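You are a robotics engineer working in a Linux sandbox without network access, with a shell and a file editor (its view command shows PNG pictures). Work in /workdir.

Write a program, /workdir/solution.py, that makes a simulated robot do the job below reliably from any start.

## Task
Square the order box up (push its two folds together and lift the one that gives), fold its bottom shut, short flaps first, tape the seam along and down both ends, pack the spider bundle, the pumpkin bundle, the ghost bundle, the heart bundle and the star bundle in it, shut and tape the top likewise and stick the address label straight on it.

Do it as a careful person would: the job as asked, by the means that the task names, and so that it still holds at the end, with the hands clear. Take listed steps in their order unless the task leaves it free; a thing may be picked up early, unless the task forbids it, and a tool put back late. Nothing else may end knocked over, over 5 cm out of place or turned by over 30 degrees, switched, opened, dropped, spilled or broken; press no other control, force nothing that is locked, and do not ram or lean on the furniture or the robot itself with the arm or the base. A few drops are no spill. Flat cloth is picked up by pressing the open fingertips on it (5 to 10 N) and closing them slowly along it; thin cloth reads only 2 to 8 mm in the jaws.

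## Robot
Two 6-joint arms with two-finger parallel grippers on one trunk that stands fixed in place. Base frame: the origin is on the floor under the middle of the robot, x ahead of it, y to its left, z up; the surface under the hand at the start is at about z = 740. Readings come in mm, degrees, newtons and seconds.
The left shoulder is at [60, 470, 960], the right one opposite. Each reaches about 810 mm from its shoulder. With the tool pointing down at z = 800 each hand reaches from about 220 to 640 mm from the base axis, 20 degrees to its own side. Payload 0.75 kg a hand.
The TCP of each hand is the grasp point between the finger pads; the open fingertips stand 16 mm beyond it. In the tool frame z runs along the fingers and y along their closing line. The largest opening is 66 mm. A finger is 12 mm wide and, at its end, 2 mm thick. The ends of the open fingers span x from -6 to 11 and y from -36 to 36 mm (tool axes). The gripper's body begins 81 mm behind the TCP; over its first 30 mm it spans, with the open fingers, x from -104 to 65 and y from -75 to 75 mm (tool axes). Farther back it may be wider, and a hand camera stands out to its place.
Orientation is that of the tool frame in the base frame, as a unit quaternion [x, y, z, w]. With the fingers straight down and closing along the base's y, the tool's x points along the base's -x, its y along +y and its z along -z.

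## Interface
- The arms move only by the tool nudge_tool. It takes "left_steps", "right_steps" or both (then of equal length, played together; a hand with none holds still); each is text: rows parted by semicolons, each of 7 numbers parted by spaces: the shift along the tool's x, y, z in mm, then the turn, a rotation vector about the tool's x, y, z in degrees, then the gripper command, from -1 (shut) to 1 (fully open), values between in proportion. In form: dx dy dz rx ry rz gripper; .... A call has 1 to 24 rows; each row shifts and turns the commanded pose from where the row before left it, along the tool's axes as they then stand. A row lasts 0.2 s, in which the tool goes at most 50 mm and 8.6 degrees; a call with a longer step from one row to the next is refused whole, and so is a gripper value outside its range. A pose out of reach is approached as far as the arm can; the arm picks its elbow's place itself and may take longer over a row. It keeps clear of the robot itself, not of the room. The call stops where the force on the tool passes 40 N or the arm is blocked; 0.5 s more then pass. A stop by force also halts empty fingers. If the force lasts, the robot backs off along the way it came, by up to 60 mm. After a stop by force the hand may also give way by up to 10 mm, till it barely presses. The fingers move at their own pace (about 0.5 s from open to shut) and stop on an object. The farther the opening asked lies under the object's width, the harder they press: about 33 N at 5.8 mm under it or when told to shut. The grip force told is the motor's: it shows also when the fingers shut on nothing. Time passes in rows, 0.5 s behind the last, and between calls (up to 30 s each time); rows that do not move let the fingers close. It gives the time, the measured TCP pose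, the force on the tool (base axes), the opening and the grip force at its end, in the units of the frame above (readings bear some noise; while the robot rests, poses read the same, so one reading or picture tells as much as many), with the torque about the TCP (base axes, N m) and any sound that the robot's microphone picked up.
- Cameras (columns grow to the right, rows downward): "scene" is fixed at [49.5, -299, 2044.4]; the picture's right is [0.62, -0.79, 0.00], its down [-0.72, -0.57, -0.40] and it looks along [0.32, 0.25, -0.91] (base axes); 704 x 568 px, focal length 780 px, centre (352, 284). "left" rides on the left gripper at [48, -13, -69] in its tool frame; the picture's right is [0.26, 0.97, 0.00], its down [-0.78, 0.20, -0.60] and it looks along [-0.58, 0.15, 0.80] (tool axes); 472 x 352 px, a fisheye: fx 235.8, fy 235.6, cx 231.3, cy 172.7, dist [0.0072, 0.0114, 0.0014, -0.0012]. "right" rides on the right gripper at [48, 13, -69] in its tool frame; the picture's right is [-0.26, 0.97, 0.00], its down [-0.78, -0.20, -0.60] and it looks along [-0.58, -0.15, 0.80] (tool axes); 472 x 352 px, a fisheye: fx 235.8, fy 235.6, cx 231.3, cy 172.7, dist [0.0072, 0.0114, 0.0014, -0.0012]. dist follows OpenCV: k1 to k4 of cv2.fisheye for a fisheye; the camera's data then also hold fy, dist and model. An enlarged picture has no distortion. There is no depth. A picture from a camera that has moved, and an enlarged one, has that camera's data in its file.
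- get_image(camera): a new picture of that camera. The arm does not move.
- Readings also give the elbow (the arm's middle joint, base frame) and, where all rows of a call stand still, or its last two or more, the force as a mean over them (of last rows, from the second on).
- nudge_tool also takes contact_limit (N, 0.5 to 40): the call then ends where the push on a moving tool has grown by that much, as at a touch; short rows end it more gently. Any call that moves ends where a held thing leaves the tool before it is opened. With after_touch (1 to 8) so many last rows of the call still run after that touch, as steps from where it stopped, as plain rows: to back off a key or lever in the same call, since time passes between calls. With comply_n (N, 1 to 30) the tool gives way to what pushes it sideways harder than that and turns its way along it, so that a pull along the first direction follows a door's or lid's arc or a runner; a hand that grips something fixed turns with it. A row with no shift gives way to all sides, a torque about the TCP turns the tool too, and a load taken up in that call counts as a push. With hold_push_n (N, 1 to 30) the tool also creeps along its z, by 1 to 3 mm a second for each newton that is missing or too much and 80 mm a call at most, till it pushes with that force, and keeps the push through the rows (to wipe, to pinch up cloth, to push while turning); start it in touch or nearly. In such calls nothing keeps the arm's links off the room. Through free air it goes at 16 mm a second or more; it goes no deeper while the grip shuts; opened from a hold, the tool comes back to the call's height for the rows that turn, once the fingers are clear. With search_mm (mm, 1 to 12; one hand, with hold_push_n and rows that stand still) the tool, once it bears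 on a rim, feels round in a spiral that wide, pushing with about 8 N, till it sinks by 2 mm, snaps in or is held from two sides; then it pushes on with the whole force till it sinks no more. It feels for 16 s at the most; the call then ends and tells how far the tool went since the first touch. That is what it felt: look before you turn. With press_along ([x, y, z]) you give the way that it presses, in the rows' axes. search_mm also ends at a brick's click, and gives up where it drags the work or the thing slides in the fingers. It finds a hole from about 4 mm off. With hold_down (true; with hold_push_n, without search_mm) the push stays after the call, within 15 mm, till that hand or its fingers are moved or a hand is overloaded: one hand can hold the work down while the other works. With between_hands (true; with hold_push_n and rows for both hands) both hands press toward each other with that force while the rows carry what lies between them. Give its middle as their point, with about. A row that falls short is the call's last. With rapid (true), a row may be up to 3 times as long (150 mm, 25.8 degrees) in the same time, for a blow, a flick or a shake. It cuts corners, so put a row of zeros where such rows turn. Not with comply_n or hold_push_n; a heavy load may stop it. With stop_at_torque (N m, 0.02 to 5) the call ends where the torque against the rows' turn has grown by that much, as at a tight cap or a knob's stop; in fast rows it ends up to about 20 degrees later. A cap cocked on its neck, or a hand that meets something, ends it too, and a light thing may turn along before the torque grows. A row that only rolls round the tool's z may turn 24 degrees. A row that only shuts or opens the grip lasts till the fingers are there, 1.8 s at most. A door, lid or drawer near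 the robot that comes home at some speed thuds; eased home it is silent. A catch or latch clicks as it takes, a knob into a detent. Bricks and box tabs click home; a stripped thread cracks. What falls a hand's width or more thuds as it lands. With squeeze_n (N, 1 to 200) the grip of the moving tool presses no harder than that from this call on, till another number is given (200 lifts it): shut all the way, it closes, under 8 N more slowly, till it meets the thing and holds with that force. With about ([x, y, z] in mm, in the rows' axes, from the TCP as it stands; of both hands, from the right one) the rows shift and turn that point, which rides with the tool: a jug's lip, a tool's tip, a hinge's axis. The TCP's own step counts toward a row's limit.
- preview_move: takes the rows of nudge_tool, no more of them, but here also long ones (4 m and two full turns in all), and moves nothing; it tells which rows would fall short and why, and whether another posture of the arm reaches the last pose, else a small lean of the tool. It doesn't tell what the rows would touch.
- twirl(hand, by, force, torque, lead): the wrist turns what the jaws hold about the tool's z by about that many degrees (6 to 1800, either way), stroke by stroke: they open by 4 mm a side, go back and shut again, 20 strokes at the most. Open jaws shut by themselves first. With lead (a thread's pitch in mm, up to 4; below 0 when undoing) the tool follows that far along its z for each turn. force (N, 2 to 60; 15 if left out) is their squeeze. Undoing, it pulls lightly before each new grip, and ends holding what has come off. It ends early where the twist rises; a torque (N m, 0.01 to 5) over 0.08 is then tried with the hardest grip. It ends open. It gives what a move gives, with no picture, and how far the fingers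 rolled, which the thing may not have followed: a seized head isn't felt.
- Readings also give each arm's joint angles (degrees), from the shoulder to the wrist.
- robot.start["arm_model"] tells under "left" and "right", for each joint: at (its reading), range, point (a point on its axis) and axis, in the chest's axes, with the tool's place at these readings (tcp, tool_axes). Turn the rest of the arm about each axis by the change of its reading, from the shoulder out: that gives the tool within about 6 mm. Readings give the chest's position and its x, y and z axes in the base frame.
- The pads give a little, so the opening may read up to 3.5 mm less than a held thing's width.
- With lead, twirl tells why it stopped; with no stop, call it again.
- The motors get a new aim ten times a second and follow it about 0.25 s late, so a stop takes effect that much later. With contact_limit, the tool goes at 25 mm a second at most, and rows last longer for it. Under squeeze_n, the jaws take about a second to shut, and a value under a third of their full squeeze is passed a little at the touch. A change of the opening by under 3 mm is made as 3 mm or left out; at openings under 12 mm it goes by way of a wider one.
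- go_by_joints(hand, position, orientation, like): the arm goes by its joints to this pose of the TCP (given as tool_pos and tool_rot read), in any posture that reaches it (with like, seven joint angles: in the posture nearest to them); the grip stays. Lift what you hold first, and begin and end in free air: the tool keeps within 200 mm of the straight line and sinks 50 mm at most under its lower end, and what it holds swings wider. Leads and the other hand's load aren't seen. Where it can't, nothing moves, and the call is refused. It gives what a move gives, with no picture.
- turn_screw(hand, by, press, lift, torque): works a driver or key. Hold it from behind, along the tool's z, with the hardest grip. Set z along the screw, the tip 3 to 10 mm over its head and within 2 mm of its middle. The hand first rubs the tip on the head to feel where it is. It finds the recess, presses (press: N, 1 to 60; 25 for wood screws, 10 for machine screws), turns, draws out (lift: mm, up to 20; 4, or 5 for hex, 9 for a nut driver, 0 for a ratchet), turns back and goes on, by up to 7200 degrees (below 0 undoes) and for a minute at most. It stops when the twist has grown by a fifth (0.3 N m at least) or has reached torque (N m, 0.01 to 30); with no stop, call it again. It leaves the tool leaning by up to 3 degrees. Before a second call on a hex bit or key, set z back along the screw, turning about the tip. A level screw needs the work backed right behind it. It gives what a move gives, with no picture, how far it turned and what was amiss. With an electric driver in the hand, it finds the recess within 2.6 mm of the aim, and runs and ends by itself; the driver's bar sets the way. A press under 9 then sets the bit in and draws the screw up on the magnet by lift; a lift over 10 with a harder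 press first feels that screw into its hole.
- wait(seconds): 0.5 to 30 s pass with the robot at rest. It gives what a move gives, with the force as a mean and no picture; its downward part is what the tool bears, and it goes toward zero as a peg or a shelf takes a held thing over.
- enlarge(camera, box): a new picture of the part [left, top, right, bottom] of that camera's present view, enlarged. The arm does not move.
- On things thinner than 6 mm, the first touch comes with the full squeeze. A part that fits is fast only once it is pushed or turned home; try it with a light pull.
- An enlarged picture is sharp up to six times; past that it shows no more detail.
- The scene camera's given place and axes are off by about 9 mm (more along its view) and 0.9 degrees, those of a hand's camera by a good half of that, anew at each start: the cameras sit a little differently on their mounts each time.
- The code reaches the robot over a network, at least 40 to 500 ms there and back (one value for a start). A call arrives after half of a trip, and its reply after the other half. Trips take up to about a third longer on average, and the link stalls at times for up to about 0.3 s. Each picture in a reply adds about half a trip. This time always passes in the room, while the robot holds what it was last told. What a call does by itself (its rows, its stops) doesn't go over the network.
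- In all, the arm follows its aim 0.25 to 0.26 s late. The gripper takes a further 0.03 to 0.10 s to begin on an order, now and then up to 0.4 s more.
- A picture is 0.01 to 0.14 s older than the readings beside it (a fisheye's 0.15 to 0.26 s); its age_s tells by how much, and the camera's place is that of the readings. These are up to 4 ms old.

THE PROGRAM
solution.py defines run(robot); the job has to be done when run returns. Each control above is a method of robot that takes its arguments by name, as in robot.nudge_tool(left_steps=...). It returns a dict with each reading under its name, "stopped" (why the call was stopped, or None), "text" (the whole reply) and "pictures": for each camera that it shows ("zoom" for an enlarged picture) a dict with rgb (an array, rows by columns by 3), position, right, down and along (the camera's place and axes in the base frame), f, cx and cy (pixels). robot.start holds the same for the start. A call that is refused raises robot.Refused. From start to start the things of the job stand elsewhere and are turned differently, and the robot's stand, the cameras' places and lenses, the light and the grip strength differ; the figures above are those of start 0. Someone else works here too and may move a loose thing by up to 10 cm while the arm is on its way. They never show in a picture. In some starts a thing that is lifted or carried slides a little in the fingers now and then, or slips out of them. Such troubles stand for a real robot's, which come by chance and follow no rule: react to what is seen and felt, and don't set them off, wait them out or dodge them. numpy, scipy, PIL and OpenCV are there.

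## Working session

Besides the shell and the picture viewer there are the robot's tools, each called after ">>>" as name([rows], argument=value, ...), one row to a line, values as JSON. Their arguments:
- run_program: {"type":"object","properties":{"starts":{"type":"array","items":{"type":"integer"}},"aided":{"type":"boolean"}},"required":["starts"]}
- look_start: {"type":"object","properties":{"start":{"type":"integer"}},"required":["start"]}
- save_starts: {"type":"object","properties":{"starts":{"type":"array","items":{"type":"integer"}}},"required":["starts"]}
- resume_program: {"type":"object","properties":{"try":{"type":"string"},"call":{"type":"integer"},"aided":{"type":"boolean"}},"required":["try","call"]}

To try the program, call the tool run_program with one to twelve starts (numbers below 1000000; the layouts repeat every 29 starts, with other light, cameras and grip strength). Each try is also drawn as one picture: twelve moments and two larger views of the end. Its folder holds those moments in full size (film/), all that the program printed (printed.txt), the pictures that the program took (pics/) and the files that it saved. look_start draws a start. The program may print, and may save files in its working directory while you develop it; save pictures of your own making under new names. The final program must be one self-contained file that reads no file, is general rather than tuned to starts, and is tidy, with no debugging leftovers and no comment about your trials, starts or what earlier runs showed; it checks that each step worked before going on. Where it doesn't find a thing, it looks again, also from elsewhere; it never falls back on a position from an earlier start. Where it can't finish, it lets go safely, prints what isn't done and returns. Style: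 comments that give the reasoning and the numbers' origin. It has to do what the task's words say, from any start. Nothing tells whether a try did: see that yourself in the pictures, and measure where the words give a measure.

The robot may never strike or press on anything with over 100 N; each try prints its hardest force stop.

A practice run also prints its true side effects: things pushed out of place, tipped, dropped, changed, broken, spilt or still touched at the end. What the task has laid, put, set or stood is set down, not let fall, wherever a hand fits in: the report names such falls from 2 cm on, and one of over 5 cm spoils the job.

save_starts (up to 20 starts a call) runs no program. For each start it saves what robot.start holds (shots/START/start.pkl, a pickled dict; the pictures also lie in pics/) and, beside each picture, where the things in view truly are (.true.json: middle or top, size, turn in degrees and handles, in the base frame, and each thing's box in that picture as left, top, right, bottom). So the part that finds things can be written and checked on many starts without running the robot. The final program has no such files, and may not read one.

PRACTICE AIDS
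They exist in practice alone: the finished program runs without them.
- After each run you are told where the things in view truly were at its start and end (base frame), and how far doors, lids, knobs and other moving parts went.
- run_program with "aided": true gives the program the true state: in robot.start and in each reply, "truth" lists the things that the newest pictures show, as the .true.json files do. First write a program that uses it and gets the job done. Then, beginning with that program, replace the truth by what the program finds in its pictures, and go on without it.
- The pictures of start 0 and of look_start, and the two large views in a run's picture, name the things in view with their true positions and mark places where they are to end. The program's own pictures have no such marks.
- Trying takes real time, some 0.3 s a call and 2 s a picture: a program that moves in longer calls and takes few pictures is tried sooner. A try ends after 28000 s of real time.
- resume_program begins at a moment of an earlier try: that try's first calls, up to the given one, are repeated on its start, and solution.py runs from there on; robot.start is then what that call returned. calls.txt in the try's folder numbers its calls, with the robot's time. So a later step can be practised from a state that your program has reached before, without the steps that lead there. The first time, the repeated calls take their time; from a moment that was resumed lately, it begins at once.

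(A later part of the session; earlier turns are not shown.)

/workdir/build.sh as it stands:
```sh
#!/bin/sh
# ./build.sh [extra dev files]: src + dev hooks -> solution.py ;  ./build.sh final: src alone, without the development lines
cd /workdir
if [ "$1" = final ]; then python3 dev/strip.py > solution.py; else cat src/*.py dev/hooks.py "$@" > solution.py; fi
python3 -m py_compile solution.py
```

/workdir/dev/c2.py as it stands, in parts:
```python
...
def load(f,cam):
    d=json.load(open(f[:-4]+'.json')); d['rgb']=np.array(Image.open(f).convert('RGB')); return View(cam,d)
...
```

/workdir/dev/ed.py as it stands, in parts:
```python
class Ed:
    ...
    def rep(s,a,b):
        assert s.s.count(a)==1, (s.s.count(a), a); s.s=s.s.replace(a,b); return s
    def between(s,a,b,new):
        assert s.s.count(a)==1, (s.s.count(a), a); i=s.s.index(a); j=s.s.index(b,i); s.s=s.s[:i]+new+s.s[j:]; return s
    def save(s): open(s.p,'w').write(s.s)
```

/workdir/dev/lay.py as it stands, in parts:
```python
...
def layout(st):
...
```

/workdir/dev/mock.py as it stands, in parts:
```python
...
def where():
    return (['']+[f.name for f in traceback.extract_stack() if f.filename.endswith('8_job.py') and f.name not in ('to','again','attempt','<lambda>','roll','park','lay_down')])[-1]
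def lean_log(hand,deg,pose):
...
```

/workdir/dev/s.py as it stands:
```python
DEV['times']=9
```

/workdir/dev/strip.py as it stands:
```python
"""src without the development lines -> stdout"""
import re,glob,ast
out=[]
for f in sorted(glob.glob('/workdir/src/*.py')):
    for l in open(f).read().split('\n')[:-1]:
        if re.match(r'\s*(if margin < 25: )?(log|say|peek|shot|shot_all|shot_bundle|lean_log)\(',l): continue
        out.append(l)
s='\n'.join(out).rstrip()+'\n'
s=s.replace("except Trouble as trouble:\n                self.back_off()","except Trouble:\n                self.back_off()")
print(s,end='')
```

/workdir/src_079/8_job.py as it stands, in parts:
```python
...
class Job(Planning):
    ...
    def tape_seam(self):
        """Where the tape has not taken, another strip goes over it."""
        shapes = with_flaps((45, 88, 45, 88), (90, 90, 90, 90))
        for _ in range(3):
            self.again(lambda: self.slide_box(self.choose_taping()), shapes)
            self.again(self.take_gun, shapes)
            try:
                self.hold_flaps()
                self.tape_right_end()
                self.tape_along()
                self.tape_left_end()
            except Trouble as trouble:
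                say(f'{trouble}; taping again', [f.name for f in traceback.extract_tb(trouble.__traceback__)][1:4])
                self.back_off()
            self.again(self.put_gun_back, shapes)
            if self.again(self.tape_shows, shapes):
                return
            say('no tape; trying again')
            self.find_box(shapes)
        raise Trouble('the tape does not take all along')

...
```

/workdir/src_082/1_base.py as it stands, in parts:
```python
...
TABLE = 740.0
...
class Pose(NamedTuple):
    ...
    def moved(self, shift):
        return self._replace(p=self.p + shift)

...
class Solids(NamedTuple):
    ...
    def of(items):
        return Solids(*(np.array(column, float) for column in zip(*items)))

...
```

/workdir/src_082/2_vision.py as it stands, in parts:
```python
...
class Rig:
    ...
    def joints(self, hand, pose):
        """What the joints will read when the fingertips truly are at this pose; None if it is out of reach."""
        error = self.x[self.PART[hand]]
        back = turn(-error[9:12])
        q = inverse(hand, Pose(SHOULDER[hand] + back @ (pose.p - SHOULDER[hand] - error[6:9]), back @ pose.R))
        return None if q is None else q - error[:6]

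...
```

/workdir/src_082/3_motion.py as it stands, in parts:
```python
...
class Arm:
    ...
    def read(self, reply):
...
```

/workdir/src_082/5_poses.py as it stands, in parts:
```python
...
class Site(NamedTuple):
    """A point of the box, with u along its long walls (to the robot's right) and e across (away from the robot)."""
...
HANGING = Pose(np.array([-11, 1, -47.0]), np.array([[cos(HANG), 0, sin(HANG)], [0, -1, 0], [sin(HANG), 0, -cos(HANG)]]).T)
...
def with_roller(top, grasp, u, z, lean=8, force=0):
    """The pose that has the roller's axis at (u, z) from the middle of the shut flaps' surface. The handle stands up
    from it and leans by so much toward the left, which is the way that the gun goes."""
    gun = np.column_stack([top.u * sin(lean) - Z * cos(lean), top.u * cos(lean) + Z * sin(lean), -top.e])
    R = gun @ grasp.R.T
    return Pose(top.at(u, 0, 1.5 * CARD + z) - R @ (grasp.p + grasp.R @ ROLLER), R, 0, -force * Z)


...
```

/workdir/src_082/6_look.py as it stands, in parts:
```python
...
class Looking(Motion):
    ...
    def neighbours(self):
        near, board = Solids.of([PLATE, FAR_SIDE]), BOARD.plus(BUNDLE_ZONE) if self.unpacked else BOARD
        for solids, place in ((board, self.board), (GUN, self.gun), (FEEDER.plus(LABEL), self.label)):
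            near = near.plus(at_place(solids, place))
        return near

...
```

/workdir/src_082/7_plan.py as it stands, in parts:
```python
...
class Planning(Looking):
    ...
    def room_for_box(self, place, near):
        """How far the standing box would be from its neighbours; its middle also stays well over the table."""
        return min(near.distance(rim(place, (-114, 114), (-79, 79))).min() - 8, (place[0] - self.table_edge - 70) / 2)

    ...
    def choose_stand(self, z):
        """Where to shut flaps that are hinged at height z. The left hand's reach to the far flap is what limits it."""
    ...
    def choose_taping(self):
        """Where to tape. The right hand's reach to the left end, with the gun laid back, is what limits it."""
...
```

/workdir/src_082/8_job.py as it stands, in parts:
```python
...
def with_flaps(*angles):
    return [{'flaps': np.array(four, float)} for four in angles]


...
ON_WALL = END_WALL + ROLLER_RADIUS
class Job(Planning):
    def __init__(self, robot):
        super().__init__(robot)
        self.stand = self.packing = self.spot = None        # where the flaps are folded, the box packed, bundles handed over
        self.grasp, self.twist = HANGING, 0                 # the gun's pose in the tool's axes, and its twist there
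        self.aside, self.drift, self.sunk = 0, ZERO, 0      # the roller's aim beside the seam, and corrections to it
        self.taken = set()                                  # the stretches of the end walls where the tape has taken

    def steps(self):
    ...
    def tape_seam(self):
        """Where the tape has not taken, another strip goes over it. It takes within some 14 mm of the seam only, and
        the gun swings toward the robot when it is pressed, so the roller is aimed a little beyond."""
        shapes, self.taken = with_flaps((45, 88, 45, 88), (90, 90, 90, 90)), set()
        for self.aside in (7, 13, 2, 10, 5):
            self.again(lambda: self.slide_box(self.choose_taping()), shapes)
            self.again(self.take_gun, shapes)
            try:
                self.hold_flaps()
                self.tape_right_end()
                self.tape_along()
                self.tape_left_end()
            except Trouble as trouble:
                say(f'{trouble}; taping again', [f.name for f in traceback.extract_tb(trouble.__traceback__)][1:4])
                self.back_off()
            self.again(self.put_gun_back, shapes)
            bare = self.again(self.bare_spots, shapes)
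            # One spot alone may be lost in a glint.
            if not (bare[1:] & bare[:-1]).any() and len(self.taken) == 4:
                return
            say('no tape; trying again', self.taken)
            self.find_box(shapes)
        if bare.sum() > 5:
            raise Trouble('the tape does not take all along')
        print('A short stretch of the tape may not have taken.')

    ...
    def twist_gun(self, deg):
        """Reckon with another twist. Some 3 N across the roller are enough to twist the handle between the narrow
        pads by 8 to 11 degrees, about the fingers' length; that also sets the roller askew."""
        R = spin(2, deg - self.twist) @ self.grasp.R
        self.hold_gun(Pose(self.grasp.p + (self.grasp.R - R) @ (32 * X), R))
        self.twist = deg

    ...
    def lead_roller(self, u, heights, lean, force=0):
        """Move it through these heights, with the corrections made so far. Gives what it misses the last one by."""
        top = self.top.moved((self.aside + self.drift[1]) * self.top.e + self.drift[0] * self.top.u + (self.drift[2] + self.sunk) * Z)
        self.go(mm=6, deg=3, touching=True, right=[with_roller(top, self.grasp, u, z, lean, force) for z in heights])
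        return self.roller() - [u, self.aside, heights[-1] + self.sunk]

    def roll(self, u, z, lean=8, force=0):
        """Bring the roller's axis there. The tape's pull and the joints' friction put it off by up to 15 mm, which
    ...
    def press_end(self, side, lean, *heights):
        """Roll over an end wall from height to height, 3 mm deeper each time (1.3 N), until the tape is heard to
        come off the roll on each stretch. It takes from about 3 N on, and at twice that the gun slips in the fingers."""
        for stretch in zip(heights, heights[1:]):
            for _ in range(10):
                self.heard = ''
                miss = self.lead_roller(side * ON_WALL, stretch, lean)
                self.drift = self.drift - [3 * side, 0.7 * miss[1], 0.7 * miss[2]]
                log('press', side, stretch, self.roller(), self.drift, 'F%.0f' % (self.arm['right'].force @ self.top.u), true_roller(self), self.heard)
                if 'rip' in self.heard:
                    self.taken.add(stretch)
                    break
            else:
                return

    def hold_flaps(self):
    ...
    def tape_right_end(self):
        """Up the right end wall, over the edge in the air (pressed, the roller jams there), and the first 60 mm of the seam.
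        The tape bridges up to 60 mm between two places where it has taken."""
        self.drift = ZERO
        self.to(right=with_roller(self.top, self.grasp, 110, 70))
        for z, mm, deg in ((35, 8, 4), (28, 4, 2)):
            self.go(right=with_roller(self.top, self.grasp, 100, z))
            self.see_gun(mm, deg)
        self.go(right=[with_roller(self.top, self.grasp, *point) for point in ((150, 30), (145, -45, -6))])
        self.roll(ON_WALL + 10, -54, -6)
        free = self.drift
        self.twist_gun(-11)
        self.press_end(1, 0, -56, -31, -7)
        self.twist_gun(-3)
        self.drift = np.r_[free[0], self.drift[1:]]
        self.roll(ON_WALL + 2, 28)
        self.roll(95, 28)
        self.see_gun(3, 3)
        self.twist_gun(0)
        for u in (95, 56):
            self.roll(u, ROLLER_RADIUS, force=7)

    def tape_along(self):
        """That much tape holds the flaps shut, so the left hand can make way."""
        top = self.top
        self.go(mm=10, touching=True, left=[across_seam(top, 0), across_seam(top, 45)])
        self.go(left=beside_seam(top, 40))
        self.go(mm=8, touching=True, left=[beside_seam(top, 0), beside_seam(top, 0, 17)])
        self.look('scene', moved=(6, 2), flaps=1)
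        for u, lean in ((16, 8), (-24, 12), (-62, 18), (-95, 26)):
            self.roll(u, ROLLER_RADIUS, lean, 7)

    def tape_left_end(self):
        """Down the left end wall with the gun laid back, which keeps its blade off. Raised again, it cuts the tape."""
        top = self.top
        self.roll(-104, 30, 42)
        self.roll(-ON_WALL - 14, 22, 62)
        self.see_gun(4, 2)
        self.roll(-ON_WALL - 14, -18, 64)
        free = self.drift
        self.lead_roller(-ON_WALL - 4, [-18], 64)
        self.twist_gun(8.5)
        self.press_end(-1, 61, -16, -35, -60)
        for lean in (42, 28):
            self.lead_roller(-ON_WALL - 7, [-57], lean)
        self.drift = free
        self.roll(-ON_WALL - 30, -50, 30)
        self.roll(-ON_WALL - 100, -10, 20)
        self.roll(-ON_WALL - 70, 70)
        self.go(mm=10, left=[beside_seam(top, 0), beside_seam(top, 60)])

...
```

View /workdir/v/a.png

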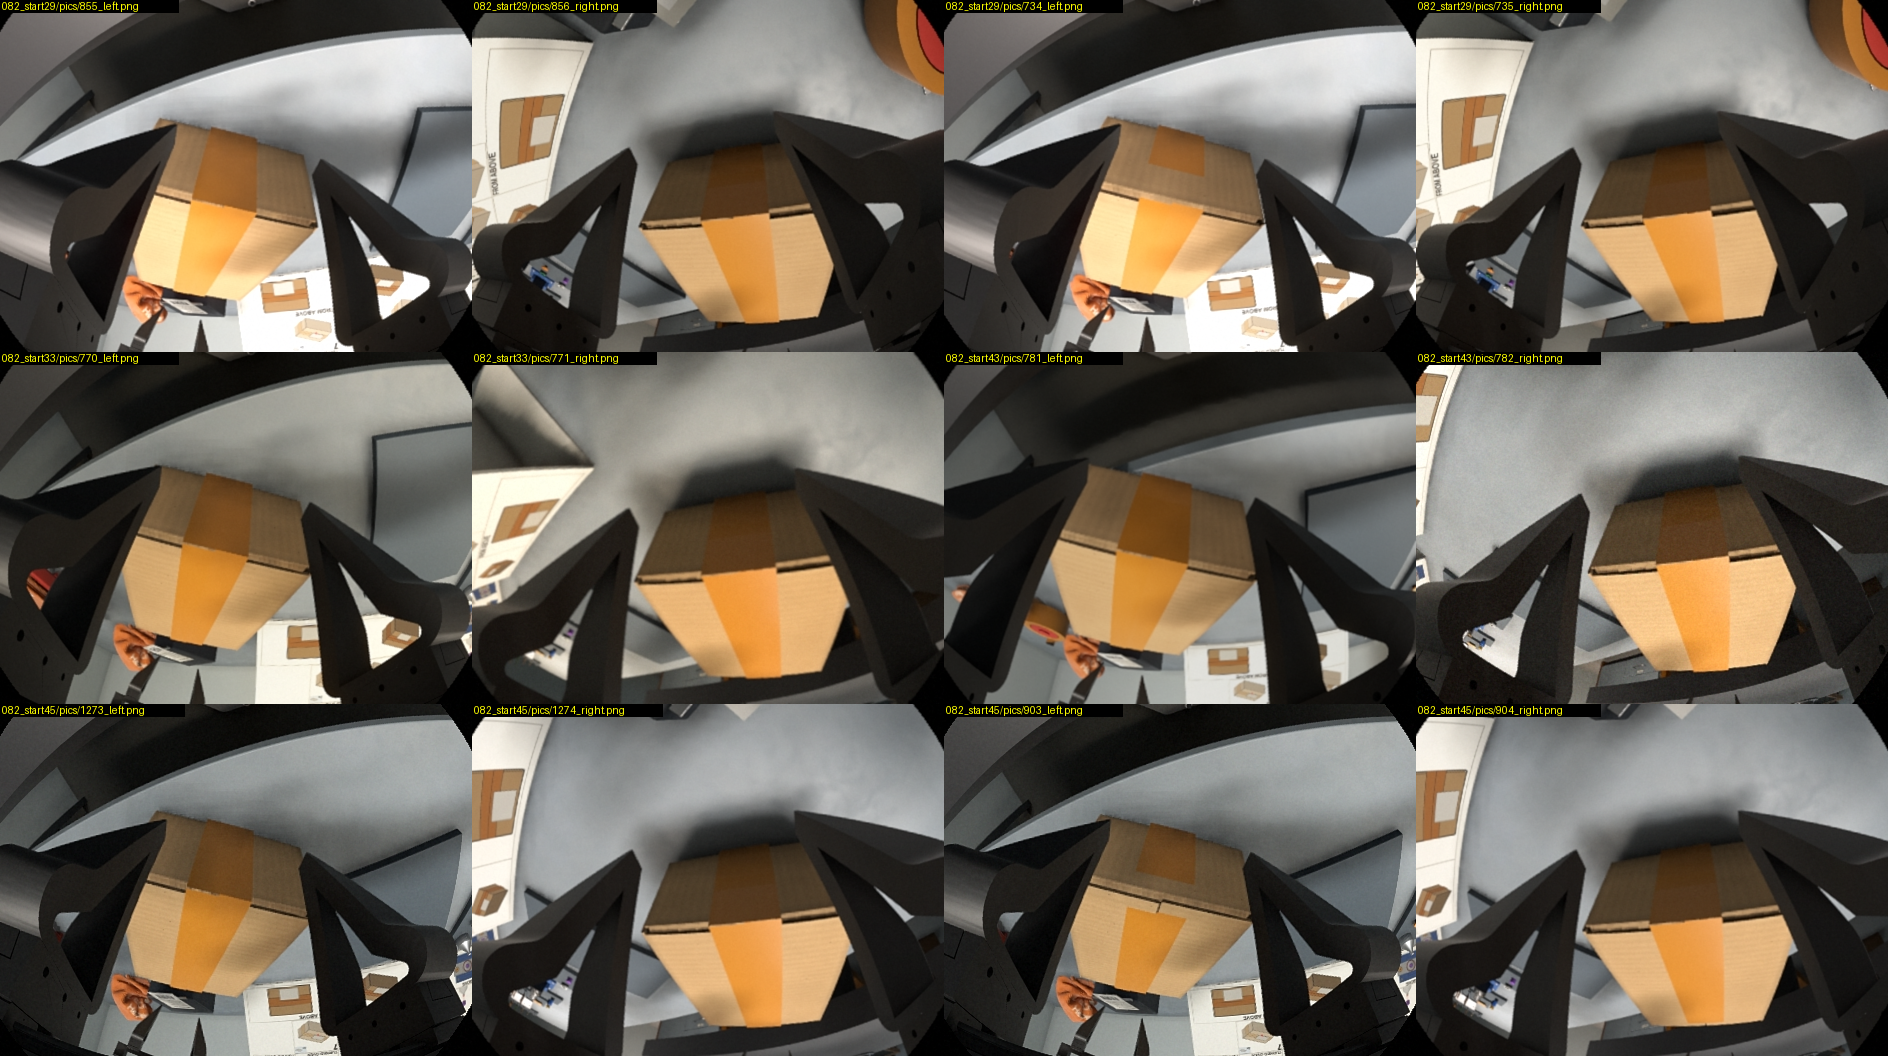

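```bash
cd /workdir; awk '$1>=388 && $1<=402' runs/082_start51/log.txt | cut -c1-210; ./tp 082_51 495 530 2>/dev/null | cut -c1-120; awk '$1>=503 && $1<=512' runs/082_start51/log.txt | grep lead_roller | cut -c1-150;  grep -n "def choose_taping" -A32 src/7_plan.py
```

```text
388 roll (-104, 30, 42, 0) [-104.2   12.2   31.4] [ 9.7  3.2 11. ] 0 tw -0.0/0.0 sw 2.5 w 21.6 true [-97.8   4.2  30.4] boxoff [0.  1.6 0.3]
389 roll/lead_roller r [ 120  107 1050] err [ -4.6   2.9 -14.6] F [-2 10 -3] w 22 q [104  52  31 -70 100  13]
390 roll/lead_roller r [ 118  107 1056] err [ -4.7   2.3 -12.1] F [ 1  0 -5] w 22 q [104  53  30 -70 100  12]
391 roll (-139.5, 22, 62, 0) [-139.7   13.6   21.3] [ 8.1  2.3 15.5] 0 tw 0.3/0.0 sw 1.8 w 21.6 true [-133.2    4.1   20.7] boxoff [0.  1.6 0.3]
393 gunfit True 139 0.67 [ 5.4 -2.   0.  -1.2  3.2  0.9]
394 roller [-138.5   -0.1   17.3] tw 0.0/0.0 sw 2.1 w 21.6 true [-133.6    4.8   21.2] boxoff [0.  1.6 0.3]
395 roll/lead_roller r [ 119  123 1014] err [-3.9  2.8 -8.4] F [ 2 -9 -6] w 22 q [104  61  23 -73 100  12]
396 roll (-139.5, -18, 64, 0) [-139.1   14.8  -14.9] [ 7.8  1.1 13.3] 0 tw 0.4/0.0 sw 2.6 w 21.6 true [-134.6   21.4  -11.3] boxoff [0.  1.6 0.3]
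397 tape_left_end/lead_roller r [124 117 982] err [ -5.9   3.7 -37.5] F [-6 20 -6] w 22 q [104  59  34 -72  98  17]
398   !! stopped in row 4 (right hand): the arm was blocked; the commanded pose is now the measured one
398   STOP stopped in row 4 (right hand): the arm was blocked; the commanded pose is now the measured one
398 press_end/lead_roller r [124 115 951] err [0. 0. 0.] F [-1  2 -3] w 23 q [104  59  38 -70  96  14]
398 stopped in row 4 (right hand): the arm was blocked; the commanded pose is now the measured one; taping again ['tape_left_end', 'press_end', 'lead_roller']
399 tape_seam/back_off r [124 115 951] err [-0.4 -0.2 -0.4] F [-1  4 -5] w 23 q [104  59  39 -70  96  14]
400 tape_seam/back_off r [123 116 953] err [-0.7  0.6 -3.1] F [-1  0 -6] w 23 q [104  59  38 -70  96  14]
400   lean right 4 [ 124.  115. 1084.]
400   lean right 4 [ 124.  115. 1096.]
400   lean right 5 [ 124.  115. 1107.]
400   lean right 6 [ 124.  115. 1119.]
400   lean right 7 [ 124.  115. 1130.]
401   !! heard: snap
401 tape_seam/back_off r [ 102  101 1126] err [-5.6  3.4 -5.5] F [-2 11 -2] w 23 q [107  47  30 -74  98  -6]
402 tape_seam/back_off l [370 -47 962] err [ 7.3 -6.8 44.5] F [ 2 -1 -2] w 66 q [47 33 70 45 57 82]
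496 roll (-104, 30, 42, 0) [-105.4 4. 30.2] 0 tw -0.4/0.0 sw 3.5 true [-100.7 0.4 28. ] 
501 roll (-139.5, 22, 62, 0) [-138.6 1.8 16. ] 0 tw 0.2/0.0 sw 3.1 true [-133.3 -2.9 15.1] 
503 gunfit True 345 0.68 [ 1.5 -0.5 4.6 0.1 -0.4 -0.6] 
507 roll (-139.5, -18, 64, 0) [-140.4 3.7 -17.3] 0 tw 0.5/0.0 sw 3.3 true [-141.6 -3.4 -19.2] 
509 press_end/lead_roller r [113 94 988] err [-10.3 4.2 -14.4] F [-2 -1 -2] q [104 48 49 -64 94 15] 
510 press -1 (-16, -35) [-130.6 -3.3 -44.8] F-1 tw 6.3/8.5 sw 3.2 true [-126.9 -11.3 -41.6] 
511 press_end/lead_roller r [118 95 992] err [ -9.6 4.3 -16.7] F [-4 8 -3] q [104 48 48 -65 94 14] 
512 press -1 (-16, -35) [-126.1 1.3 -38.9] F-8 tw 8.3/8.5 sw 2.2 true [-125.4 -9.1 -40.2] 
513 press_end/lead_roller r [121 94 995] err [ -9.5 4.8 -16.3] F [-4 9 -3] q [104 48 48 -65 94 14] 
514 press -1 (-16, -35) [-123.9 1.2 -36.3] F-9 tw 8.9/8.5 sw 1.3 true [-125.2 -12.5 -38.7] 
515 press_end/lead_roller r [123 93 998] err [ -9.7 5.1 -14.6] F [-4 6 -3] q [103 47 49 -65 94 14] 
516 press -1 (-16, -35) [-122.2 2.6 -35.1] F-7 tw 9.4/8.5 sw 0.0 true [-124.3 -15.7 -38.2] 
517 press_end/lead_roller r [ 124 91 1000] err [-11.4 5.1 -12.6] F [-6 8 -2] q [103 46 50 -64 94 15] 
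518 press -1 (-16, -35) [-121.1 1. -33.8] F-9 tw 9.9/8.5 sw -0.7 true [-124.9 -20.3 -38. ] 
519 press_end/lead_roller r [125 91 999] err [-12.6 5.9 -12.7] F [-5 8 -2] q [103 45 51 -64 93 15] 
520 press -1 (-16, -35) [-120.4 2.5 -36. ] F-9 tw 10.4/8.5 sw -1.2 true [-124.7 -20.6 -40.4] 
521 press_end/lead_roller r [ 126 88 1000] err [-14.2 5.5 -12.6] F [-6 8 -2] q [103 44 53 -64 92 16] 
522 press -1 (-16, -35) [-119. 1.7 -35.9] F-10 tw 10.3/8.5 sw -1.8 true [-123.3 -23.1 -40.9] 
523 press_end/lead_roller r [ 127 87 1003] err [-15.2 6.2 -10.1] F [-6 7 -1] q [103 44 54 -64 92 16] 
524 press -1 (-16, -35) [-117.7 2.6 -33.4] F-9 tw 10.8/8.5 sw -1.9 true [-123.3 -22.6 -39.7] 
525 press_end/lead_roller r [ 127 85 1001] err [-17.1 6.5 -10.8] F [-8 8 -1] q [103 43 55 -64 91 17] 
526 press -1 (-16, -35) [-117. 1.7 -36.1] F-11 tw 12.3/8.5 sw -2.2 true [-124.9 -23.8 -44.7] 
527 press_end/lead_roller r [130 83 999] err [-16.8 6.1 -13.3] F [-8 9 -3] q [103 42 57 -64 91 18] 
528 press -1 (-16, -35) [-114.3 0.9 -38.6] F-12 tw 12.7/8.5 sw -2.7 true [-124. -27. -48.5] 
505 roll/lead_roller r [ 104  106 1010] err [-4.4  4.1 -5.7] F [-1  2 -2] w 22 q [105  54  34 -68 100  13]
506 roll/lead_roller r [ 103  109 1007] err [-4.7  5.7 -6.1] F [  3 -10  -4] w 22 q [105  56  33 -68 100  14]
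508 tape_left_end/lead_roller r [111 100 997] err [ -4.4   4.5 -16. ] F [-2 10 -4] w 22 q [105  52  41 -67  98  17]
509 press_end/lead_roller r [113  94 988] err [-10.3   4.2 -14.4] F [-2 -1 -2] w 22 q [104  48  49 -64  94  15]
511 press_end/lead_roller r [118  95 992] err [ -9.6   4.3 -16.7] F [-4  8 -3] w 22 q [104  48  48 -65  94  14]
84:    def choose_taping(self):
85-        """Where to tape. The right hand's reach to the left end, with the gun laid back, is what limits it."""
86-        def ease_at(place, near):
87-            top = Site.of(place, self.top.c[2])
88-            points = (150, 30), (140, -52, -6), (-135, 10, 66), (-135, -52, 66), (-215, -10, 20)
89-            gun = [('right', with_roller(top, HANGING, *point)) for point in points]
90-            hands = [('left', beside_seam(top, 0)), ('left', across_seam(top, 0)), *at_corners(top.moved(-35 * Z), out=20).items()]
91-            return min(self.ease(gun, near, gun_balls(HANGING)), self.ease(hands, near))
92-
93-        return self.best_place(ease_at, [375, -110, -28], range(325, 436, 10), range(-180, -49, 10), range(-49, -6, 7), stay=True)
94-
95-    def choose_packing(self, stay=False):
96-        """Only the left hand reaches the board, and only the right one gets into the box at all the leans needed.
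97-        So the box needs a place on the right, and beside it a spot where the bundles change hands. Gives both."""
98-        near, upright = self.neighbours(), Box.upright()
99-
100-        def box_score(place):
101-            room = self.room_for_box(place, near)
102-            poses = [*by_short_flaps(Site.of(place, TABLE + 91)).items()]
103-            poses += [('right', in_slot(place, bundle).moved(up * Z)) for bundle in BUNDLES for up in (0, 190)]
104-            return min(room, self.ease(poses)) if room > -10 else room - 50
105-
106-        def at_spot(hand, spot, flip=0):
107-            return hand, at_bundle(Site.of(spot + [0, 0, flip], TABLE + BUNDLE_HEIGHT), PACKING_LEAN)
108-
109-        spots = []
110-        for spot in grid(range(300, 461, 20), range(-120, 81, 20), range(0, 360, 30)):
111-            room = min(near.distance(np.array([*spot[:2], TABLE + 5])) - 48, spot[0] - self.table_edge - 50)
112-            poses = [at_spot('right', spot), max((at_spot('left', spot, flip) for flip in (0, 180)), key=lambda pose: self.ease([pose]))]
113-            if self.ease(poses) > -50:
114-                hands = [balls(hand, self.rig.joints(hand, pose), OPEN) for hand, pose in poses]
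115-                hands += [(middles - 75 * pose.R[:, 2], radii) for (middles, radii), (_, pose) in zip(hands, poses)]
116-                spots.append((min(room, self.ease(poses, near)), spot, *map(np.concatenate, zip(*hands))))
```

```bash
cd /workdir; sed -n 1,83p src/7_plan.py; grep -n "def ease_of" -B12 -A8 src/1_base.py; for d in runs/082_start*; do echo $d $(grep -B1 -E "roll \(-139.5, -18" $d/log.txt | grep lead_roller | sed 's/.*lead_roller r//; s/err.*q//' | tr -s ' ' | awk 'NR==1{print} END{print}' | tr '\n' '|'); done
```

```text
# ---------------------------------------------------------------- choosing places

def both(poses):
    """A list of poses for both hands, as a path for each."""
    return {hand: [pair[hand] for pair in poses] for hand in HANDS}


def grid(*ranges):
    return np.array(list(itertools.product(*ranges)), float)


def apart(a, b):
    """How far the box's ends move from one place to another: a degree makes 2 mm."""
    return norm((a - b) * [1, 1, 2])


def rim(place, u, e, z=TABLE + 5):
    """Points along a rectangle that spans these ranges of u and e."""
    site, t = Site.of(place, z), np.linspace(0, 1, 11)[:, None]
    corners = [site.at(a, b, 0) for a, b in zip(np.repeat(u, 2), (*e, *e[::-1]))]
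    return np.vstack([a + (b - a) * t for a, b in zip(corners, corners[1:] + corners[:1])])


class Planning(Looking):
    """The shoulders are 940 mm apart, so there is little table that both hands reach, and that at a slant only.
    For each stage the box is brought to where the poses of that stage have the most to spare."""

    def ease(self, poses, things=None, load=None):
        """How well the hands do at these (hand, pose): degrees to spare in the joints, or mm to the things if fewer."""
        worst = math.inf
        for hand, pose in poses:
            q = self.rig.joints(hand, pose)
            worst = min(worst, ease_of(q))
            if q is not None and things is not None:
                middles, radii = balls(hand, q + self.rig.x[Rig.PART[hand][:6]], pose.gap or 0, load)
                worst = min(worst, (things.distance(middles[:-7]) - radii[:-7]).min())
        return worst

    def room_for_box(self, place, near):
        """How far the standing box would be from its neighbours; its middle also stays well over the table."""
        return min(near.distance(rim(place, (-114, 114), (-79, 79))).min() - 8, (place[0] - self.table_edge - 70) / 2)

    def best_place(self, ease_at, wish, *ranges, stay=False):
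        """The place for the standing box where it has room and the hands do best; of good ones, the nearest to a wish.
        If it may stay, it does so wherever that is nearly as good."""
        near = self.neighbours()

        def score(place):
            return min(self.room_for_box(place, near), 14, ease_at(place, near))

        best, most = None, -math.inf
        for place in sorted(grid(*ranges), key=lambda place: norm(place - wish)):
            far = norm(place - wish) / 30
            if min(self.room_for_box(place, near), 14) - far > most and score(place) - far > most:
                best, most = place, score(place) - far
        if stay and score(self.place) > min(score(best) - 2, 7):
            best = self.place
        say('place', ease_at.__qualname__.split('.')[1], best, 'room %.0f ease %.0f' % (self.room_for_box(best, near), ease_at(best, near)))
        return best

    def choose_stand(self, z):
        """Where to shut flaps that are hinged at height z. The left hand's reach to the far flap is what limits it."""
        def ease_at(place, near):
            top = Site.of(place, z)
            poses = [(hand, on_short_flap(top, hand, angle, off)) for hand in HANDS for angle, off in ((0, 18), (90, 0), (70, 30))]
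            poses += [(hand, on_long_flap(top, hand, angle)) for hand in HANDS for angle in (10, 92)]
            poses += [('right', between_short_flaps(top, 100, 33))]
            if self.box.lying:
                poses += [('right', on_upper_flap(Site.of(place, TABLE + 140), 90, -10, -8, 0)), *astride_short_flaps(top, 8, 88).items()]
            else:
                poses += by_short_flaps(top, 40, False).items()
            return min(self.ease(poses, near), *(self.long_flap_slant(top, hand)[1] for hand in HANDS))

        return self.best_place(ease_at, [355, -105, -38], range(310, 421, 10), range(-180, -39, 10), range(-56, -20, 7))

    def long_flap_slant(self, top, hand):
        """The slant at which a finger best lies over that hand's long flap, and how well the hand does then."""
        usual = 32 if hand == 'left' else 25
        ease = {slant: self.ease([(hand, over_long_flap(top, hand, angle, slant=slant)) for angle in (0, 45)])
                for slant in ((usual,) if hand == 'left' else range(usual, 47, 7))}
        slant = max(ease, key=lambda slant: min(ease[slant], 12) - (slant - usual) / 7)
        return slant, ease[slant] - (slant - usual) / 2

194-    q1 = math.degrees(math.acos(w[2] / d) - math.acos((upper ** 2 + d * d - FOREARM ** 2) / (2 * upper * d))) - offset
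195-    q2 = 180 + offset - math.degrees(math.acos((upper ** 2 + FOREARM ** 2 - d * d) / (2 * upper * FOREARM)))
196-    M = (spin(2, yaw_of(w)) @ spin(1, q1 + q2 - 90)).T @ pose.R @ TOOL_AXES.T
197-    return np.array([s * yaw_of(w), q1, q2, s * yaw_of([-M[2, 0], M[1, 0]]),
198-                     math.degrees(math.acos(np.clip(M[0, 0], -1, 1))), s * yaw_of([M[0, 2], M[0, 1]])])
199-
200-
201-def spare(q):
202-    """Degrees to the nearest end of a joint's range."""
203-    return -math.inf if q is None else float(np.minimum(q - RANGE[:, 0], RANGE[:, 1] - q).min())
204-
205-
206:def ease_of(q):
207-    """The same, but counting the elbow as straight at 22 degrees: from there on it gains the hand under 5 mm."""
208-    return -50 if q is None else min(spare(q), q[2] - 22)
209-
210-
211-# The hand as balls (x, y, z, radius; tool axes, from the fingertips), after the spans in its description:
212-# a finger (y from its pad), then the rail, the fisheye camera, the second camera, motor and wrist.
213-FINGER_BALLS = np.array([[0, 1, -5, 6], [2, 5, -18, 9], [5, 10, -34, 12], [7, 16, -52, 17], [9, 18, -76, 20]], float)
214-BODY_BALLS = np.array([[0, y, -119, 23] for y in (-53, -26, 0, 26, 53)]
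runs/082_start29 [ 115 101 1005] [105 55 38 -72 101 16]| [177 86 936] [ 98 47 62 -68 86 28]|
runs/082_start33 [ 124 115 1009] [104 59 27 -71 98 12]| [175 86 934] [ 99 48 63 -70 84 35]|
runs/082_start35 [ 139 104 1009] [102 50 44 -64 95 20]| [173 88 942] [ 98 47 61 -62 86 34]|
runs/082_start37 [ 130 8 1010] [106 19 97 -69 76 41]| [166 16 943] [100 28 97 -70 72 47]|
runs/082_start42 [ 165 84 1009] [101 40 65 -73 86 37]| [189 121 941] [ 98 59 44 -74 89 40]|
runs/082_start43 [ 169 85 1010] [100 38 66 -71 82 31]| [185 90 937] [ 98 44 69 -71 78 38]|
runs/082_start45 [ 132 112 1009] [105 47 52 -75 88 32]| [183 106 929] [ 99 49 62 -73 79 34]|
runs/082_start48 [ 134 114 1012] [102 52 42 -69 93 22]| [180 113 941] [ 98 59 44 -70 91 32]|
runs/082_start49 [ 121 12 1012] [108 25 90 -74 84 44]| [174 56 944] [100 38 81 -74 78 50]|
runs/082_start51 [ 120 122 1011] [104 59 25 -69 99 12]| [179 95 935] [ 98 54 52 -71 91 30]|
runs/082_start54 [ 124 86 1007] [105 40 62 -73 87 36]| [167 91 941] [101 48 61 -73 85 46]|
runs/082_start55 [ 137 101 1013] [102 50 44 -69 97 27]| [165 51 938] [100 41 75 -68 86 45]|
```

```bash
cd /workdir; for d in runs/082_start*; do echo $d $(grep "place choose_taping" $d/log.txt | cut -d' ' -f4- | tr -s ' '| awk 'NR==1{print} END{print}' | tr '\n' '|'); done; cat dev/lay.py; grep -n "^RANGE" -A2 src/1_base.py
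```

```text
runs/082_start29 [ 337.6 -101.8 -36. ] room 13 ease 19|[ 403.6 -108.5 -33.9] room 46 ease 12|
runs/082_start33 [344.5 -95.1 -37.7] room 19 ease 18|[ 405. -110. -35.] room 50 ease 15|
runs/082_start35 [363.4 -97.6 -36.9] room 20 ease 22|[ 405. -110. -35.] room 41 ease 15|
runs/082_start37 [ 375. -150. -28.] room 14 ease 14|[ 415. -150. -28.] room 14 ease 10|
runs/082_start42 [ 395. -110. -35.] room 18 ease 21|[ 388.6 -104.4 -40.5] room 15 ease 9|
runs/082_start43 [ 395. -110. -35.] room 15 ease 21|[ 405. -110. -35.] room 20 ease 14|
runs/082_start45 [345.4 -94.3 -37.3] room 15 ease 18|[404.3 -99.5 -35.2] room 30 ease 11|
runs/082_start48 [344.5 -96.4 -38.2] room 21 ease 17|[ 381.1 -115.4 -42. ] room 30 ease 9|
runs/082_start49 [ 375. -150. -28.] room 20 ease 16|[ 395. -150. -35.] room 13 ease 5|
runs/082_start51 [333.9 -92.2 -38.7] room 11 ease 11|[ 385. -130. -42.] room 37 ease 7|
runs/082_start54 [346.9 -97.2 -35.6] room 28 ease 22|[ 363.4 -139.2 -42. ] room 39 ease -8|
runs/082_start55 [ 339. -112.6 -42. ] room 11 ease 11|[ 395. -140. -35.] room 13 ease 10|
exec(open('/workdir/dev/off.py').read())
def say(*a): print(*a)
def layout(st):
    job,T=shot(st)
    job.table_edge=find_table_edge([job.overview])
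    sp=T['spider bundle'] if 'spider bundle' in T else None
    off={'spider':(0,95),'pumpkin':(-47,3),'ghost':(47,3),'heart':(-47,-92),'star':(47,-92)}
    n=next(n for n in off if n+' bundle' in T); t=T[n+' bundle']; yaw=t['yaw']
    c=np.array(t['centre'])-off[n][0]*heading(yaw)-off[n][1]*heading(yaw+90); job.board=np.array([*c[:2],yaw])
    job.bundles={n:np.array([*(c+o[0]*heading(yaw)+o[1]*heading(yaw+90))[:2],yaw]) for n,o in off.items()}
    if 'red tape gun' in T: g=T['red tape gun']; h=np.array(g['handles'][0],float); job.gun=np.array([*h[:2],yaw_of(np.array(g['centre'])-h)-10.3])
    else: job.gun=np.array([job.table_edge+100,job.board[1]-660,0])
    l=next((t for n,t in T.items() if n=='address label'),None)
    job.label=np.array([*l['centre'][:2],wrap(l['yaw']+(90 if l['size'][0]<l['size'][1] else 0),180)]) if l else find_label([job.overview])[0]
    job.T=T
    job.place=find_flat_box([job.overview])[0]
    return job
167:RANGE = np.array([[-175, 175], [-104, 70], [2, 178], [-175, 175], [6, 126], [-175, 175]], float)
168-TOOL_AXES = spin(1, 90)
169-OPEN = 66.0
```

```bash
cd /workdir; python3 - <<'E'
exec(open('/workdir/dev/ed.py').read())
Ed('7_plan.py').between('''        """Where to tape. The right''',"            hands = [('left', beside_seam",'''        """Where to tape. The right hand's reach to the left end, with the gun laid back, is what limits it.
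        That arm is weak when it is nearly straight, so it has to be able to get 20 mm farther."""
        def ease_at(place, near):
            top = Site.of(place, self.top.c[2])
            points = (150, 30), (140, -52, -6), (-135, 10, 66), (-135, -52, 66), (-215, -10, 20)
            gun = [('right', with_roller(top, HANGING, *point)) for point in points]
            gun += [('right', with_roller(top.moved(20 * top.e), HANGING, -142, 0, 64))]
''').save()
E
cat > /tmp/t.py <<'E'
exec(open('/workdir/dev/lay.py').read())
def say(*a): pass
G=json.load(open('/workdir/dev/guns.json'))
for st in map(int,sys.argv[1:]):
    job=layout(st)
    if str(st) in G: job.gun=np.array(G[str(st)],float)
    stand=job.choose_stand(TABLE+163.5); job.box.lying=False; job.box.shear=90; job.place=stand
    q=lambda p:(lambda t:job.rig.joints('right',with_roller(t.moved(10*t.e),HANGING,-139.5,-5,64)))(Site.of(p,job.top.c[2]))
    new=job.choose_taping(); f=lambda q: None if q is None else round(q[2])
    print(st,stand,f(q(stand)),'->',new,f(q(new)),'room %.0f'%job.room_for_box(new,job.neighbours()),flush=True)
E
(python3 /tmp/t.py $(seq 0 14) > /tmp/m1 & python3 /tmp/t.py $(seq 15 28) > /tmp/m2; wait; cat /tmp/m1 /tmp/m2)
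```

```text
0 [ 350. -110.  -35.] 59 -> [ 350. -110.  -35.] 59 room 24
1 [ 400. -120.  -49.] None -> [ 405. -110.  -35.] 64 room 18
2 [ 350. -110.  -35.] 59 -> [ 350. -110.  -35.] 59 room 16
3 [ 350. -110.  -35.] 59 -> [ 350. -110.  -35.] 59 room 19
4 [ 360. -110.  -35.] 60 -> [ 360. -110.  -35.] 60 room 15
5 [ 350. -110.  -35.] 59 -> [ 350. -110.  -35.] 59 room 31
6 [ 360. -110.  -35.] 60 -> [ 360. -110.  -35.] 60 room 14
7 [ 340. -130.  -42.] 45 -> [ 340. -130.  -42.] 45 room 13
8 [ 340. -160.  -56.] None -> [ 375. -150.  -28.] 91 room 20
9 [ 360. -150.  -56.] None -> [ 375. -140.  -28.] 88 room 20
10 [ 350. -110.  -35.] 59 -> [ 350. -110.  -35.] 59 room 15
11 [ 350. -110.  -35.] 59 -> [ 350. -110.  -35.] 59 room 30
12 [ 360. -110.  -35.] 60 -> [ 360. -110.  -35.] 60 room 18
13 [ 400. -120.  -49.] None -> [ 395. -110.  -35.] 63 room 15
14 [ 400. -120.  -49.] None -> [ 405. -110.  -35.] 64 room 17
15 [ 350. -110.  -35.] 59 -> [ 350. -110.  -35.] 59 room 16
16 [ 350. -110.  -35.] 59 -> [ 350. -110.  -35.] 59 room 22
17 [ 350. -110.  -35.] 59 -> [ 350. -110.  -35.] 59 room 30
18 [ 350. -110.  -35.] 59 -> [ 350. -110.  -35.] 59 room 31
19 [ 350. -110.  -35.] 59 -> [ 350. -110.  -35.] 59 room 19
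20 [ 340. -160.  -56.] None -> [ 375. -140.  -28.] 88 room 15
21 [ 350. -110.  -35.] 59 -> [ 350. -110.  -35.] 59 room 22
22 [ 350. -110.  -35.] 59 -> [ 350. -110.  -35.] 59 room 16
23 [ 350. -110.  -35.] 59 -> [ 350. -110.  -35.] 59 room 21
24 [ 350. -110.  -35.] 59 -> [ 350. -110.  -35.] 59 room 26
25 [ 350. -110.  -35.] 59 -> [ 350. -110.  -35.] 59 room 31
26 [ 350. -110.  -35.] 59 -> [ 350. -110.  -35.] 59 room 16
27 [ 400. -120.  -49.] None -> [ 405. -110.  -35.] 64 room 17
28 [ 350. -110.  -35.] 59 -> [ 350. -110.  -35.] 59 room 16
```

```bash
cd /workdir; python3 - <<'E'
exec(open('/workdir/dev/ed.py').read())
Ed('8_job.py').rep("        self.taken = set()                                  # the stretches of the end walls where the tape has taken\n","")\
.rep("shapes, self.taken = with_flaps((45, 88, 45, 88), (90, 90, 90, 90)), set()","shapes = with_flaps((45, 88, 45, 88), (90, 90, 90, 90))")\
.rep(" and len(self.taken) == 4:",":").rep("say('no tape; trying again', self.taken)","say('no tape; trying again')")\
.rep('''        come off the roll on each stretch. It takes from about 3 N on, and at twice that the gun slips in the fingers."""
        for stretch in zip(heights, heights[1:]):
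            for _ in range(10):''','''        come off the roll. It takes from about 3 N on, and at twice that the gun slips in the fingers. So the first,
        short stretch finds the force, and the second gets little more."""
        for stretch, strokes in ((heights[:2], 9), (heights[1:], 3)):
            for _ in range(strokes):''')\
.rep('''                    self.taken.add(stretch)
                    break
            else:
                return
''','''                    break
''').rep("self.press_end(1, 0, -56, -31, -7)","self.press_end(1, 0, -57, -42, -7)")\
.rep("(-62, 18), (-95, 26))","(-62, 18), (-101, 26))")\
.between("        self.roll(-104, 30, 42)","        for lean in (42, 28):",'''        # Pressed along the seam, the gun has swung by 3 mm more.
        self.aside += 3
        self.roll(-108, 30, 42)
        self.roll(-ON_WALL - 14, 22, 62)
        self.roll(-ON_WALL - 14, -10, 64)
        free = self.drift
        self.lead_roller(-ON_WALL - 4, [-10], 64)
        self.twist_gun(8.5)
        self.press_end(-1, 61, -9, -24, -56)
''').rep("self.lead_roller(-ON_WALL - 7, [-57], lean)","self.lead_roller(-ON_WALL - 7, [-55], lean)").save()
E
sed -n '/def tape_left_end/,/def bare_spots/p' src/8_job.py; ./tp 082_33 200 225 2>/dev/null | cut -c1-120; for s in 29 35 37 42 48 49 51 54 55; do grep -m3 "press 1" runs/082_start$s/log.txt | sed 's/ boxoff.*\]//; s/  */ /g' | cut -c1-150; echo; done
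```

```text
    def tape_left_end(self):
        """Down the left end wall with the gun laid back, which keeps its blade off. Raised again, it cuts the tape."""
        top = self.top
        # Pressed along the seam, the gun has swung by 3 mm more.
        self.aside += 3
        self.roll(-108, 30, 42)
        self.roll(-ON_WALL - 14, 22, 62)
        self.roll(-ON_WALL - 14, -10, 64)
        free = self.drift
        self.lead_roller(-ON_WALL - 4, [-10], 64)
        self.twist_gun(8.5)
        self.press_end(-1, 61, -9, -24, -56)
        for lean in (42, 28):
            self.lead_roller(-ON_WALL - 7, [-55], lean)
        self.drift = free
        self.roll(-ON_WALL - 30, -50, 30)
        self.roll(-ON_WALL - 100, -10, 20)
        self.roll(-ON_WALL - 70, 70)
        self.go(mm=10, left=[beside_seam(top, 0), beside_seam(top, 60)])

    def bare_spots(self):
200 gunfit True 153 0.76 [ 0.4 -0.5 -1. 0.1 -0.3 0.1] 
204 roll (135.5, -54, -6, 0) [134.5 6.5 -54.1] 0 tw -0.1/0.0 sw 3.3 true [135.2 4.5 -54.1] 
205 press_end/lead_roller r [ 498 -173 1068] err [ 6.4 -6.1 -5.9] F [ 4 -2 -8] q [ 29 9 83 16 52 -22]   rip
206 press 1 (-56, -31) [141.7 2.9 -37.5] F5 tw -5.1/-11.0 sw 2.9 true [129.8 1.2 -35.7] 
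207 press_end/lead_roller r [ 498 -170 1100] err [ 6.4 -7. -2.3] F [-1 -6 -8] q [ 29 9 77 14 57 -20]   rip
208 press 1 (-31, -7) [141.5 6.5 -5.8] F3 tw -4.9/-11.0 sw 2.9 true [129.5 4.7 -3.2] 
211 roll (127.5, 28, 8, 0) [126.5 9.2 28.1] 0 tw -0.8/-3.0 sw 4.0 true [123.2 9.4 27.8] 
213 roll (95, 28, 8, 0) [94.5 8. 27.8] 0 tw -1.0/-3.0 sw 4.0 true [91.6 8. 26.8] 
215 gunfit True 286 0.79 [ 0.4 0.1 1.2 0.2 -0.7 2.1] 
220 roll (95, 12.0, 8, 7) [93.6 6.5 10.8] -1 tw 0.7/0.0 sw 2.4 true [96.5 -3.6 12. ]   rip
223 roll (56, 12.0, 8, 7) [56.9 5.3 10.8] -1 tw 1.2/0.0 sw 2.6 true [58.2 -3.2 12. ]   rip
212 press 1 (-56, -31) [139.8 1.9 -37.9] [-3.6 3.9 4.6] F3 tw -7.4/-11.0 sw 5.1 w 22.1 true [131.6 -3. -37.8] rip
214 press 1 (-31, -7) [139.3 5.8 -3.9] [-6.6 4.8 2.4] F2 tw -7.0/-11.0 sw 4.6 w 22.4 true [129.5 -0.5 -3.9] rip
610 press 1 (-56, -31) [143.1 0.1 -40.4] [-2.6 4.6 5.7] F4 tw -5.5/-11.0 sw 2.5 w 22.1 true [128.4 -0.1 -37. ] rip, snap, rip

205 press 1 (-56, -31) [141.2 2.8 -34.7] [-3.3 2.9 3.5] F4 tw -5.5/-11.0 sw 2.7 w 22.0 true [127.8 1.1 -34.3] rip
207 press 1 (-31, -7) [139.5 7.5 -4.3] [-6.3 2.6 1.6] F2 tw -6.6/-11.0 sw 2.9 w 22.1 true [129.4 4.7 -3.9] rip
324 press 1 (-56, -31) [138.6 10.1 -37.1] [-3.5 2.9 4.6] F4 tw -8.1/-11.0 sw 5.1 w 22.3 true [129.7 12.8 -44.8] 

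224 press 1 (-56, -31) [138.4 2.5 -37.2] [-3.2 4.3 4. ] F4 tw -8.2/-11.0 sw -0.4 w 22.8 true [128.2 -3.2 -36.2] 
226 press 1 (-56, -31) [135.8 6.6 -32.5] [-6.2 4.6 5. ] F4 tw -9.8/-11.0 sw -0.8 w 23.2 true [129.6 -1.2 -31.9] 
228 press 1 (-56, -31) [134.4 6.4 -32.2] [-9.2 5. 5.9] F5 tw -9.6/-11.0 sw -0.7 w 23.2 true [128.2 -2. -32. ] rip, rip

221 press 1 (-56, -31) [138.8 1.7 -39. ] [-2.1 7.9 9.8] F2 tw -9.2/-11.0 sw 1.8 w 22.8 true [131. -3.9 -41. ] 
223 press 1 (-56, -31) [138.8 5.8 -33.1] [-5.1 8.8 11.3] F2 tw -8.5/-11.0 sw 1.5 w 22.8 true [129.3 -0.8 -35. ] 
225 press 1 (-56, -31) [134.4 7.8 -27. ] [-8.1 8.2 8.5] F2 tw -10.6/-11.0 sw 1.4 w 22.8 true [130. -0.5 -29.8] 

208 press 1 (-56, -31) [138.9 3.9 -34.6] [-3.9 1.9 2.6] F3 tw -7.2/-11.0 sw -0.6 w 22.4 true [130.8 -1.5 -34.4] 
210 press 1 (-56, -31) [135.5 8.5 -30.2] [-6.9 0.8 2.1] F4 tw -8.3/-11.0 sw -0.6 w 22.7 true [130.3 2.5 -31. ] 
212 press 1 (-56, -31) [131.9 5.9 -33. ] [-9.9 1.6 3.6] F3 tw -10.4/-11.0 sw -1.0 w 22.7 true [131.6 -2.3 -34.7] 

229 press 1 (-56, -31) [141.1 2.2 -34. ] [-2.2 5.5 5. ] F3 tw -6.7/-11.0 sw 5.0 w 22.0 true [131.2 -0.7 -31.8] rip
231 press 1 (-31, -7) [138.2 6. -1.5] [-5.2 6.1 1.2] F2 tw -6.9/-11.0 sw 5.3 w 22.0 true [128.6 3.8 -0. ] rip
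741 press 1 (-56, -31) [136.8 6.3 -36.5] [-3.6 1.6 5. ] F3 tw -8.0/-11.0 sw -3.5 w 21.9 true [127.8 6.4 -33.7] 

206 press 1 (-56, -31) [140.3 3.7 -36.5] [-2.8 2.4 4.3] F4 tw -6.0/-11.0 sw 2.4 w 22.2 true [129.3 2.2 -35.5] 
208 press 1 (-56, -31) [138. 5.6 -29.4] [-5.8 3.4 3.2] F4 tw -6.4/-11.0 sw 1.9 w 22.4 true [128.2 1.6 -28.8] 
210 press 1 (-56, -31) [135.7 6.6 -31.3] [-8.8 3.7 3.4] F4 tw -8.1/-11.0 sw 2.0 w 22.6 true [129.2 1.5 -31.6] 

207 press 1 (-56, -31) [142. 5.9 -33.5] [-3.9 2.3 1.9] F5 tw -4.2/-11.0 sw -0.8 w 22.0 true [128.9 0.5 -38.2] rip
209 press 1 (-31, -7) [141.1 6.3 -8. ] [-6.9 2.8 2.6] F5 tw -4.1/-11.0 sw -0.7 w 22.0 true [127.9 1.2 -12.2] rip
637 press 1 (-56, -31) [139.6 5.9 -31.8] [-3.2 0.8 1.4] F4 tw -6.8/-11.0 sw -3.1 w 21.8 true [127.7 9.9 -31.1] rip, snap, rip

257 press 1 (-56, -31) [139.3 3.7 -35.1] [-3.9 2.9 3.7] F5 tw -6.2/-11.0 sw -1.0 w 22.3 true [129.2 -2.7 -34.1] 
259 press 1 (-56, -31) [137.1 7. -33.3] [-6.9 2.9 5.3] F5 tw -7.7/-11.0 sw -0.7 w 22.3 true [130. -0.3 -34. ] 
261 press 1 (-56, -31) [133.2 6.8 -32. ] [-9.9 3.1 6.1] F5 tw -8.3/-11.0 sw -1.3 w 22.3 true [127.7 -1.9 -32.1] rip
```

```bash
cd /workdir; (python3 dev/mock.py 22 > /tmp/m1 2>&1 &  python3 dev/mock.py 27 > /tmp/m2 2>&1; wait; cat /tmp/m1 /tmp/m2 | cut -c1-600); ./build.sh dev/s.py; rm -rf src_083; cp -r src src_083
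```

```text
22  rows 3462 28s 4/lead_roller/arms=-25 12/lead_roller/arms=-25 13/lay_label/r/near=-18 13/lay_label/arms=-21
27  rows 3553 20s 4/lead_roller/arms=-6 12/lead_roller/arms=-5 13/lay_label/arms=-31
```

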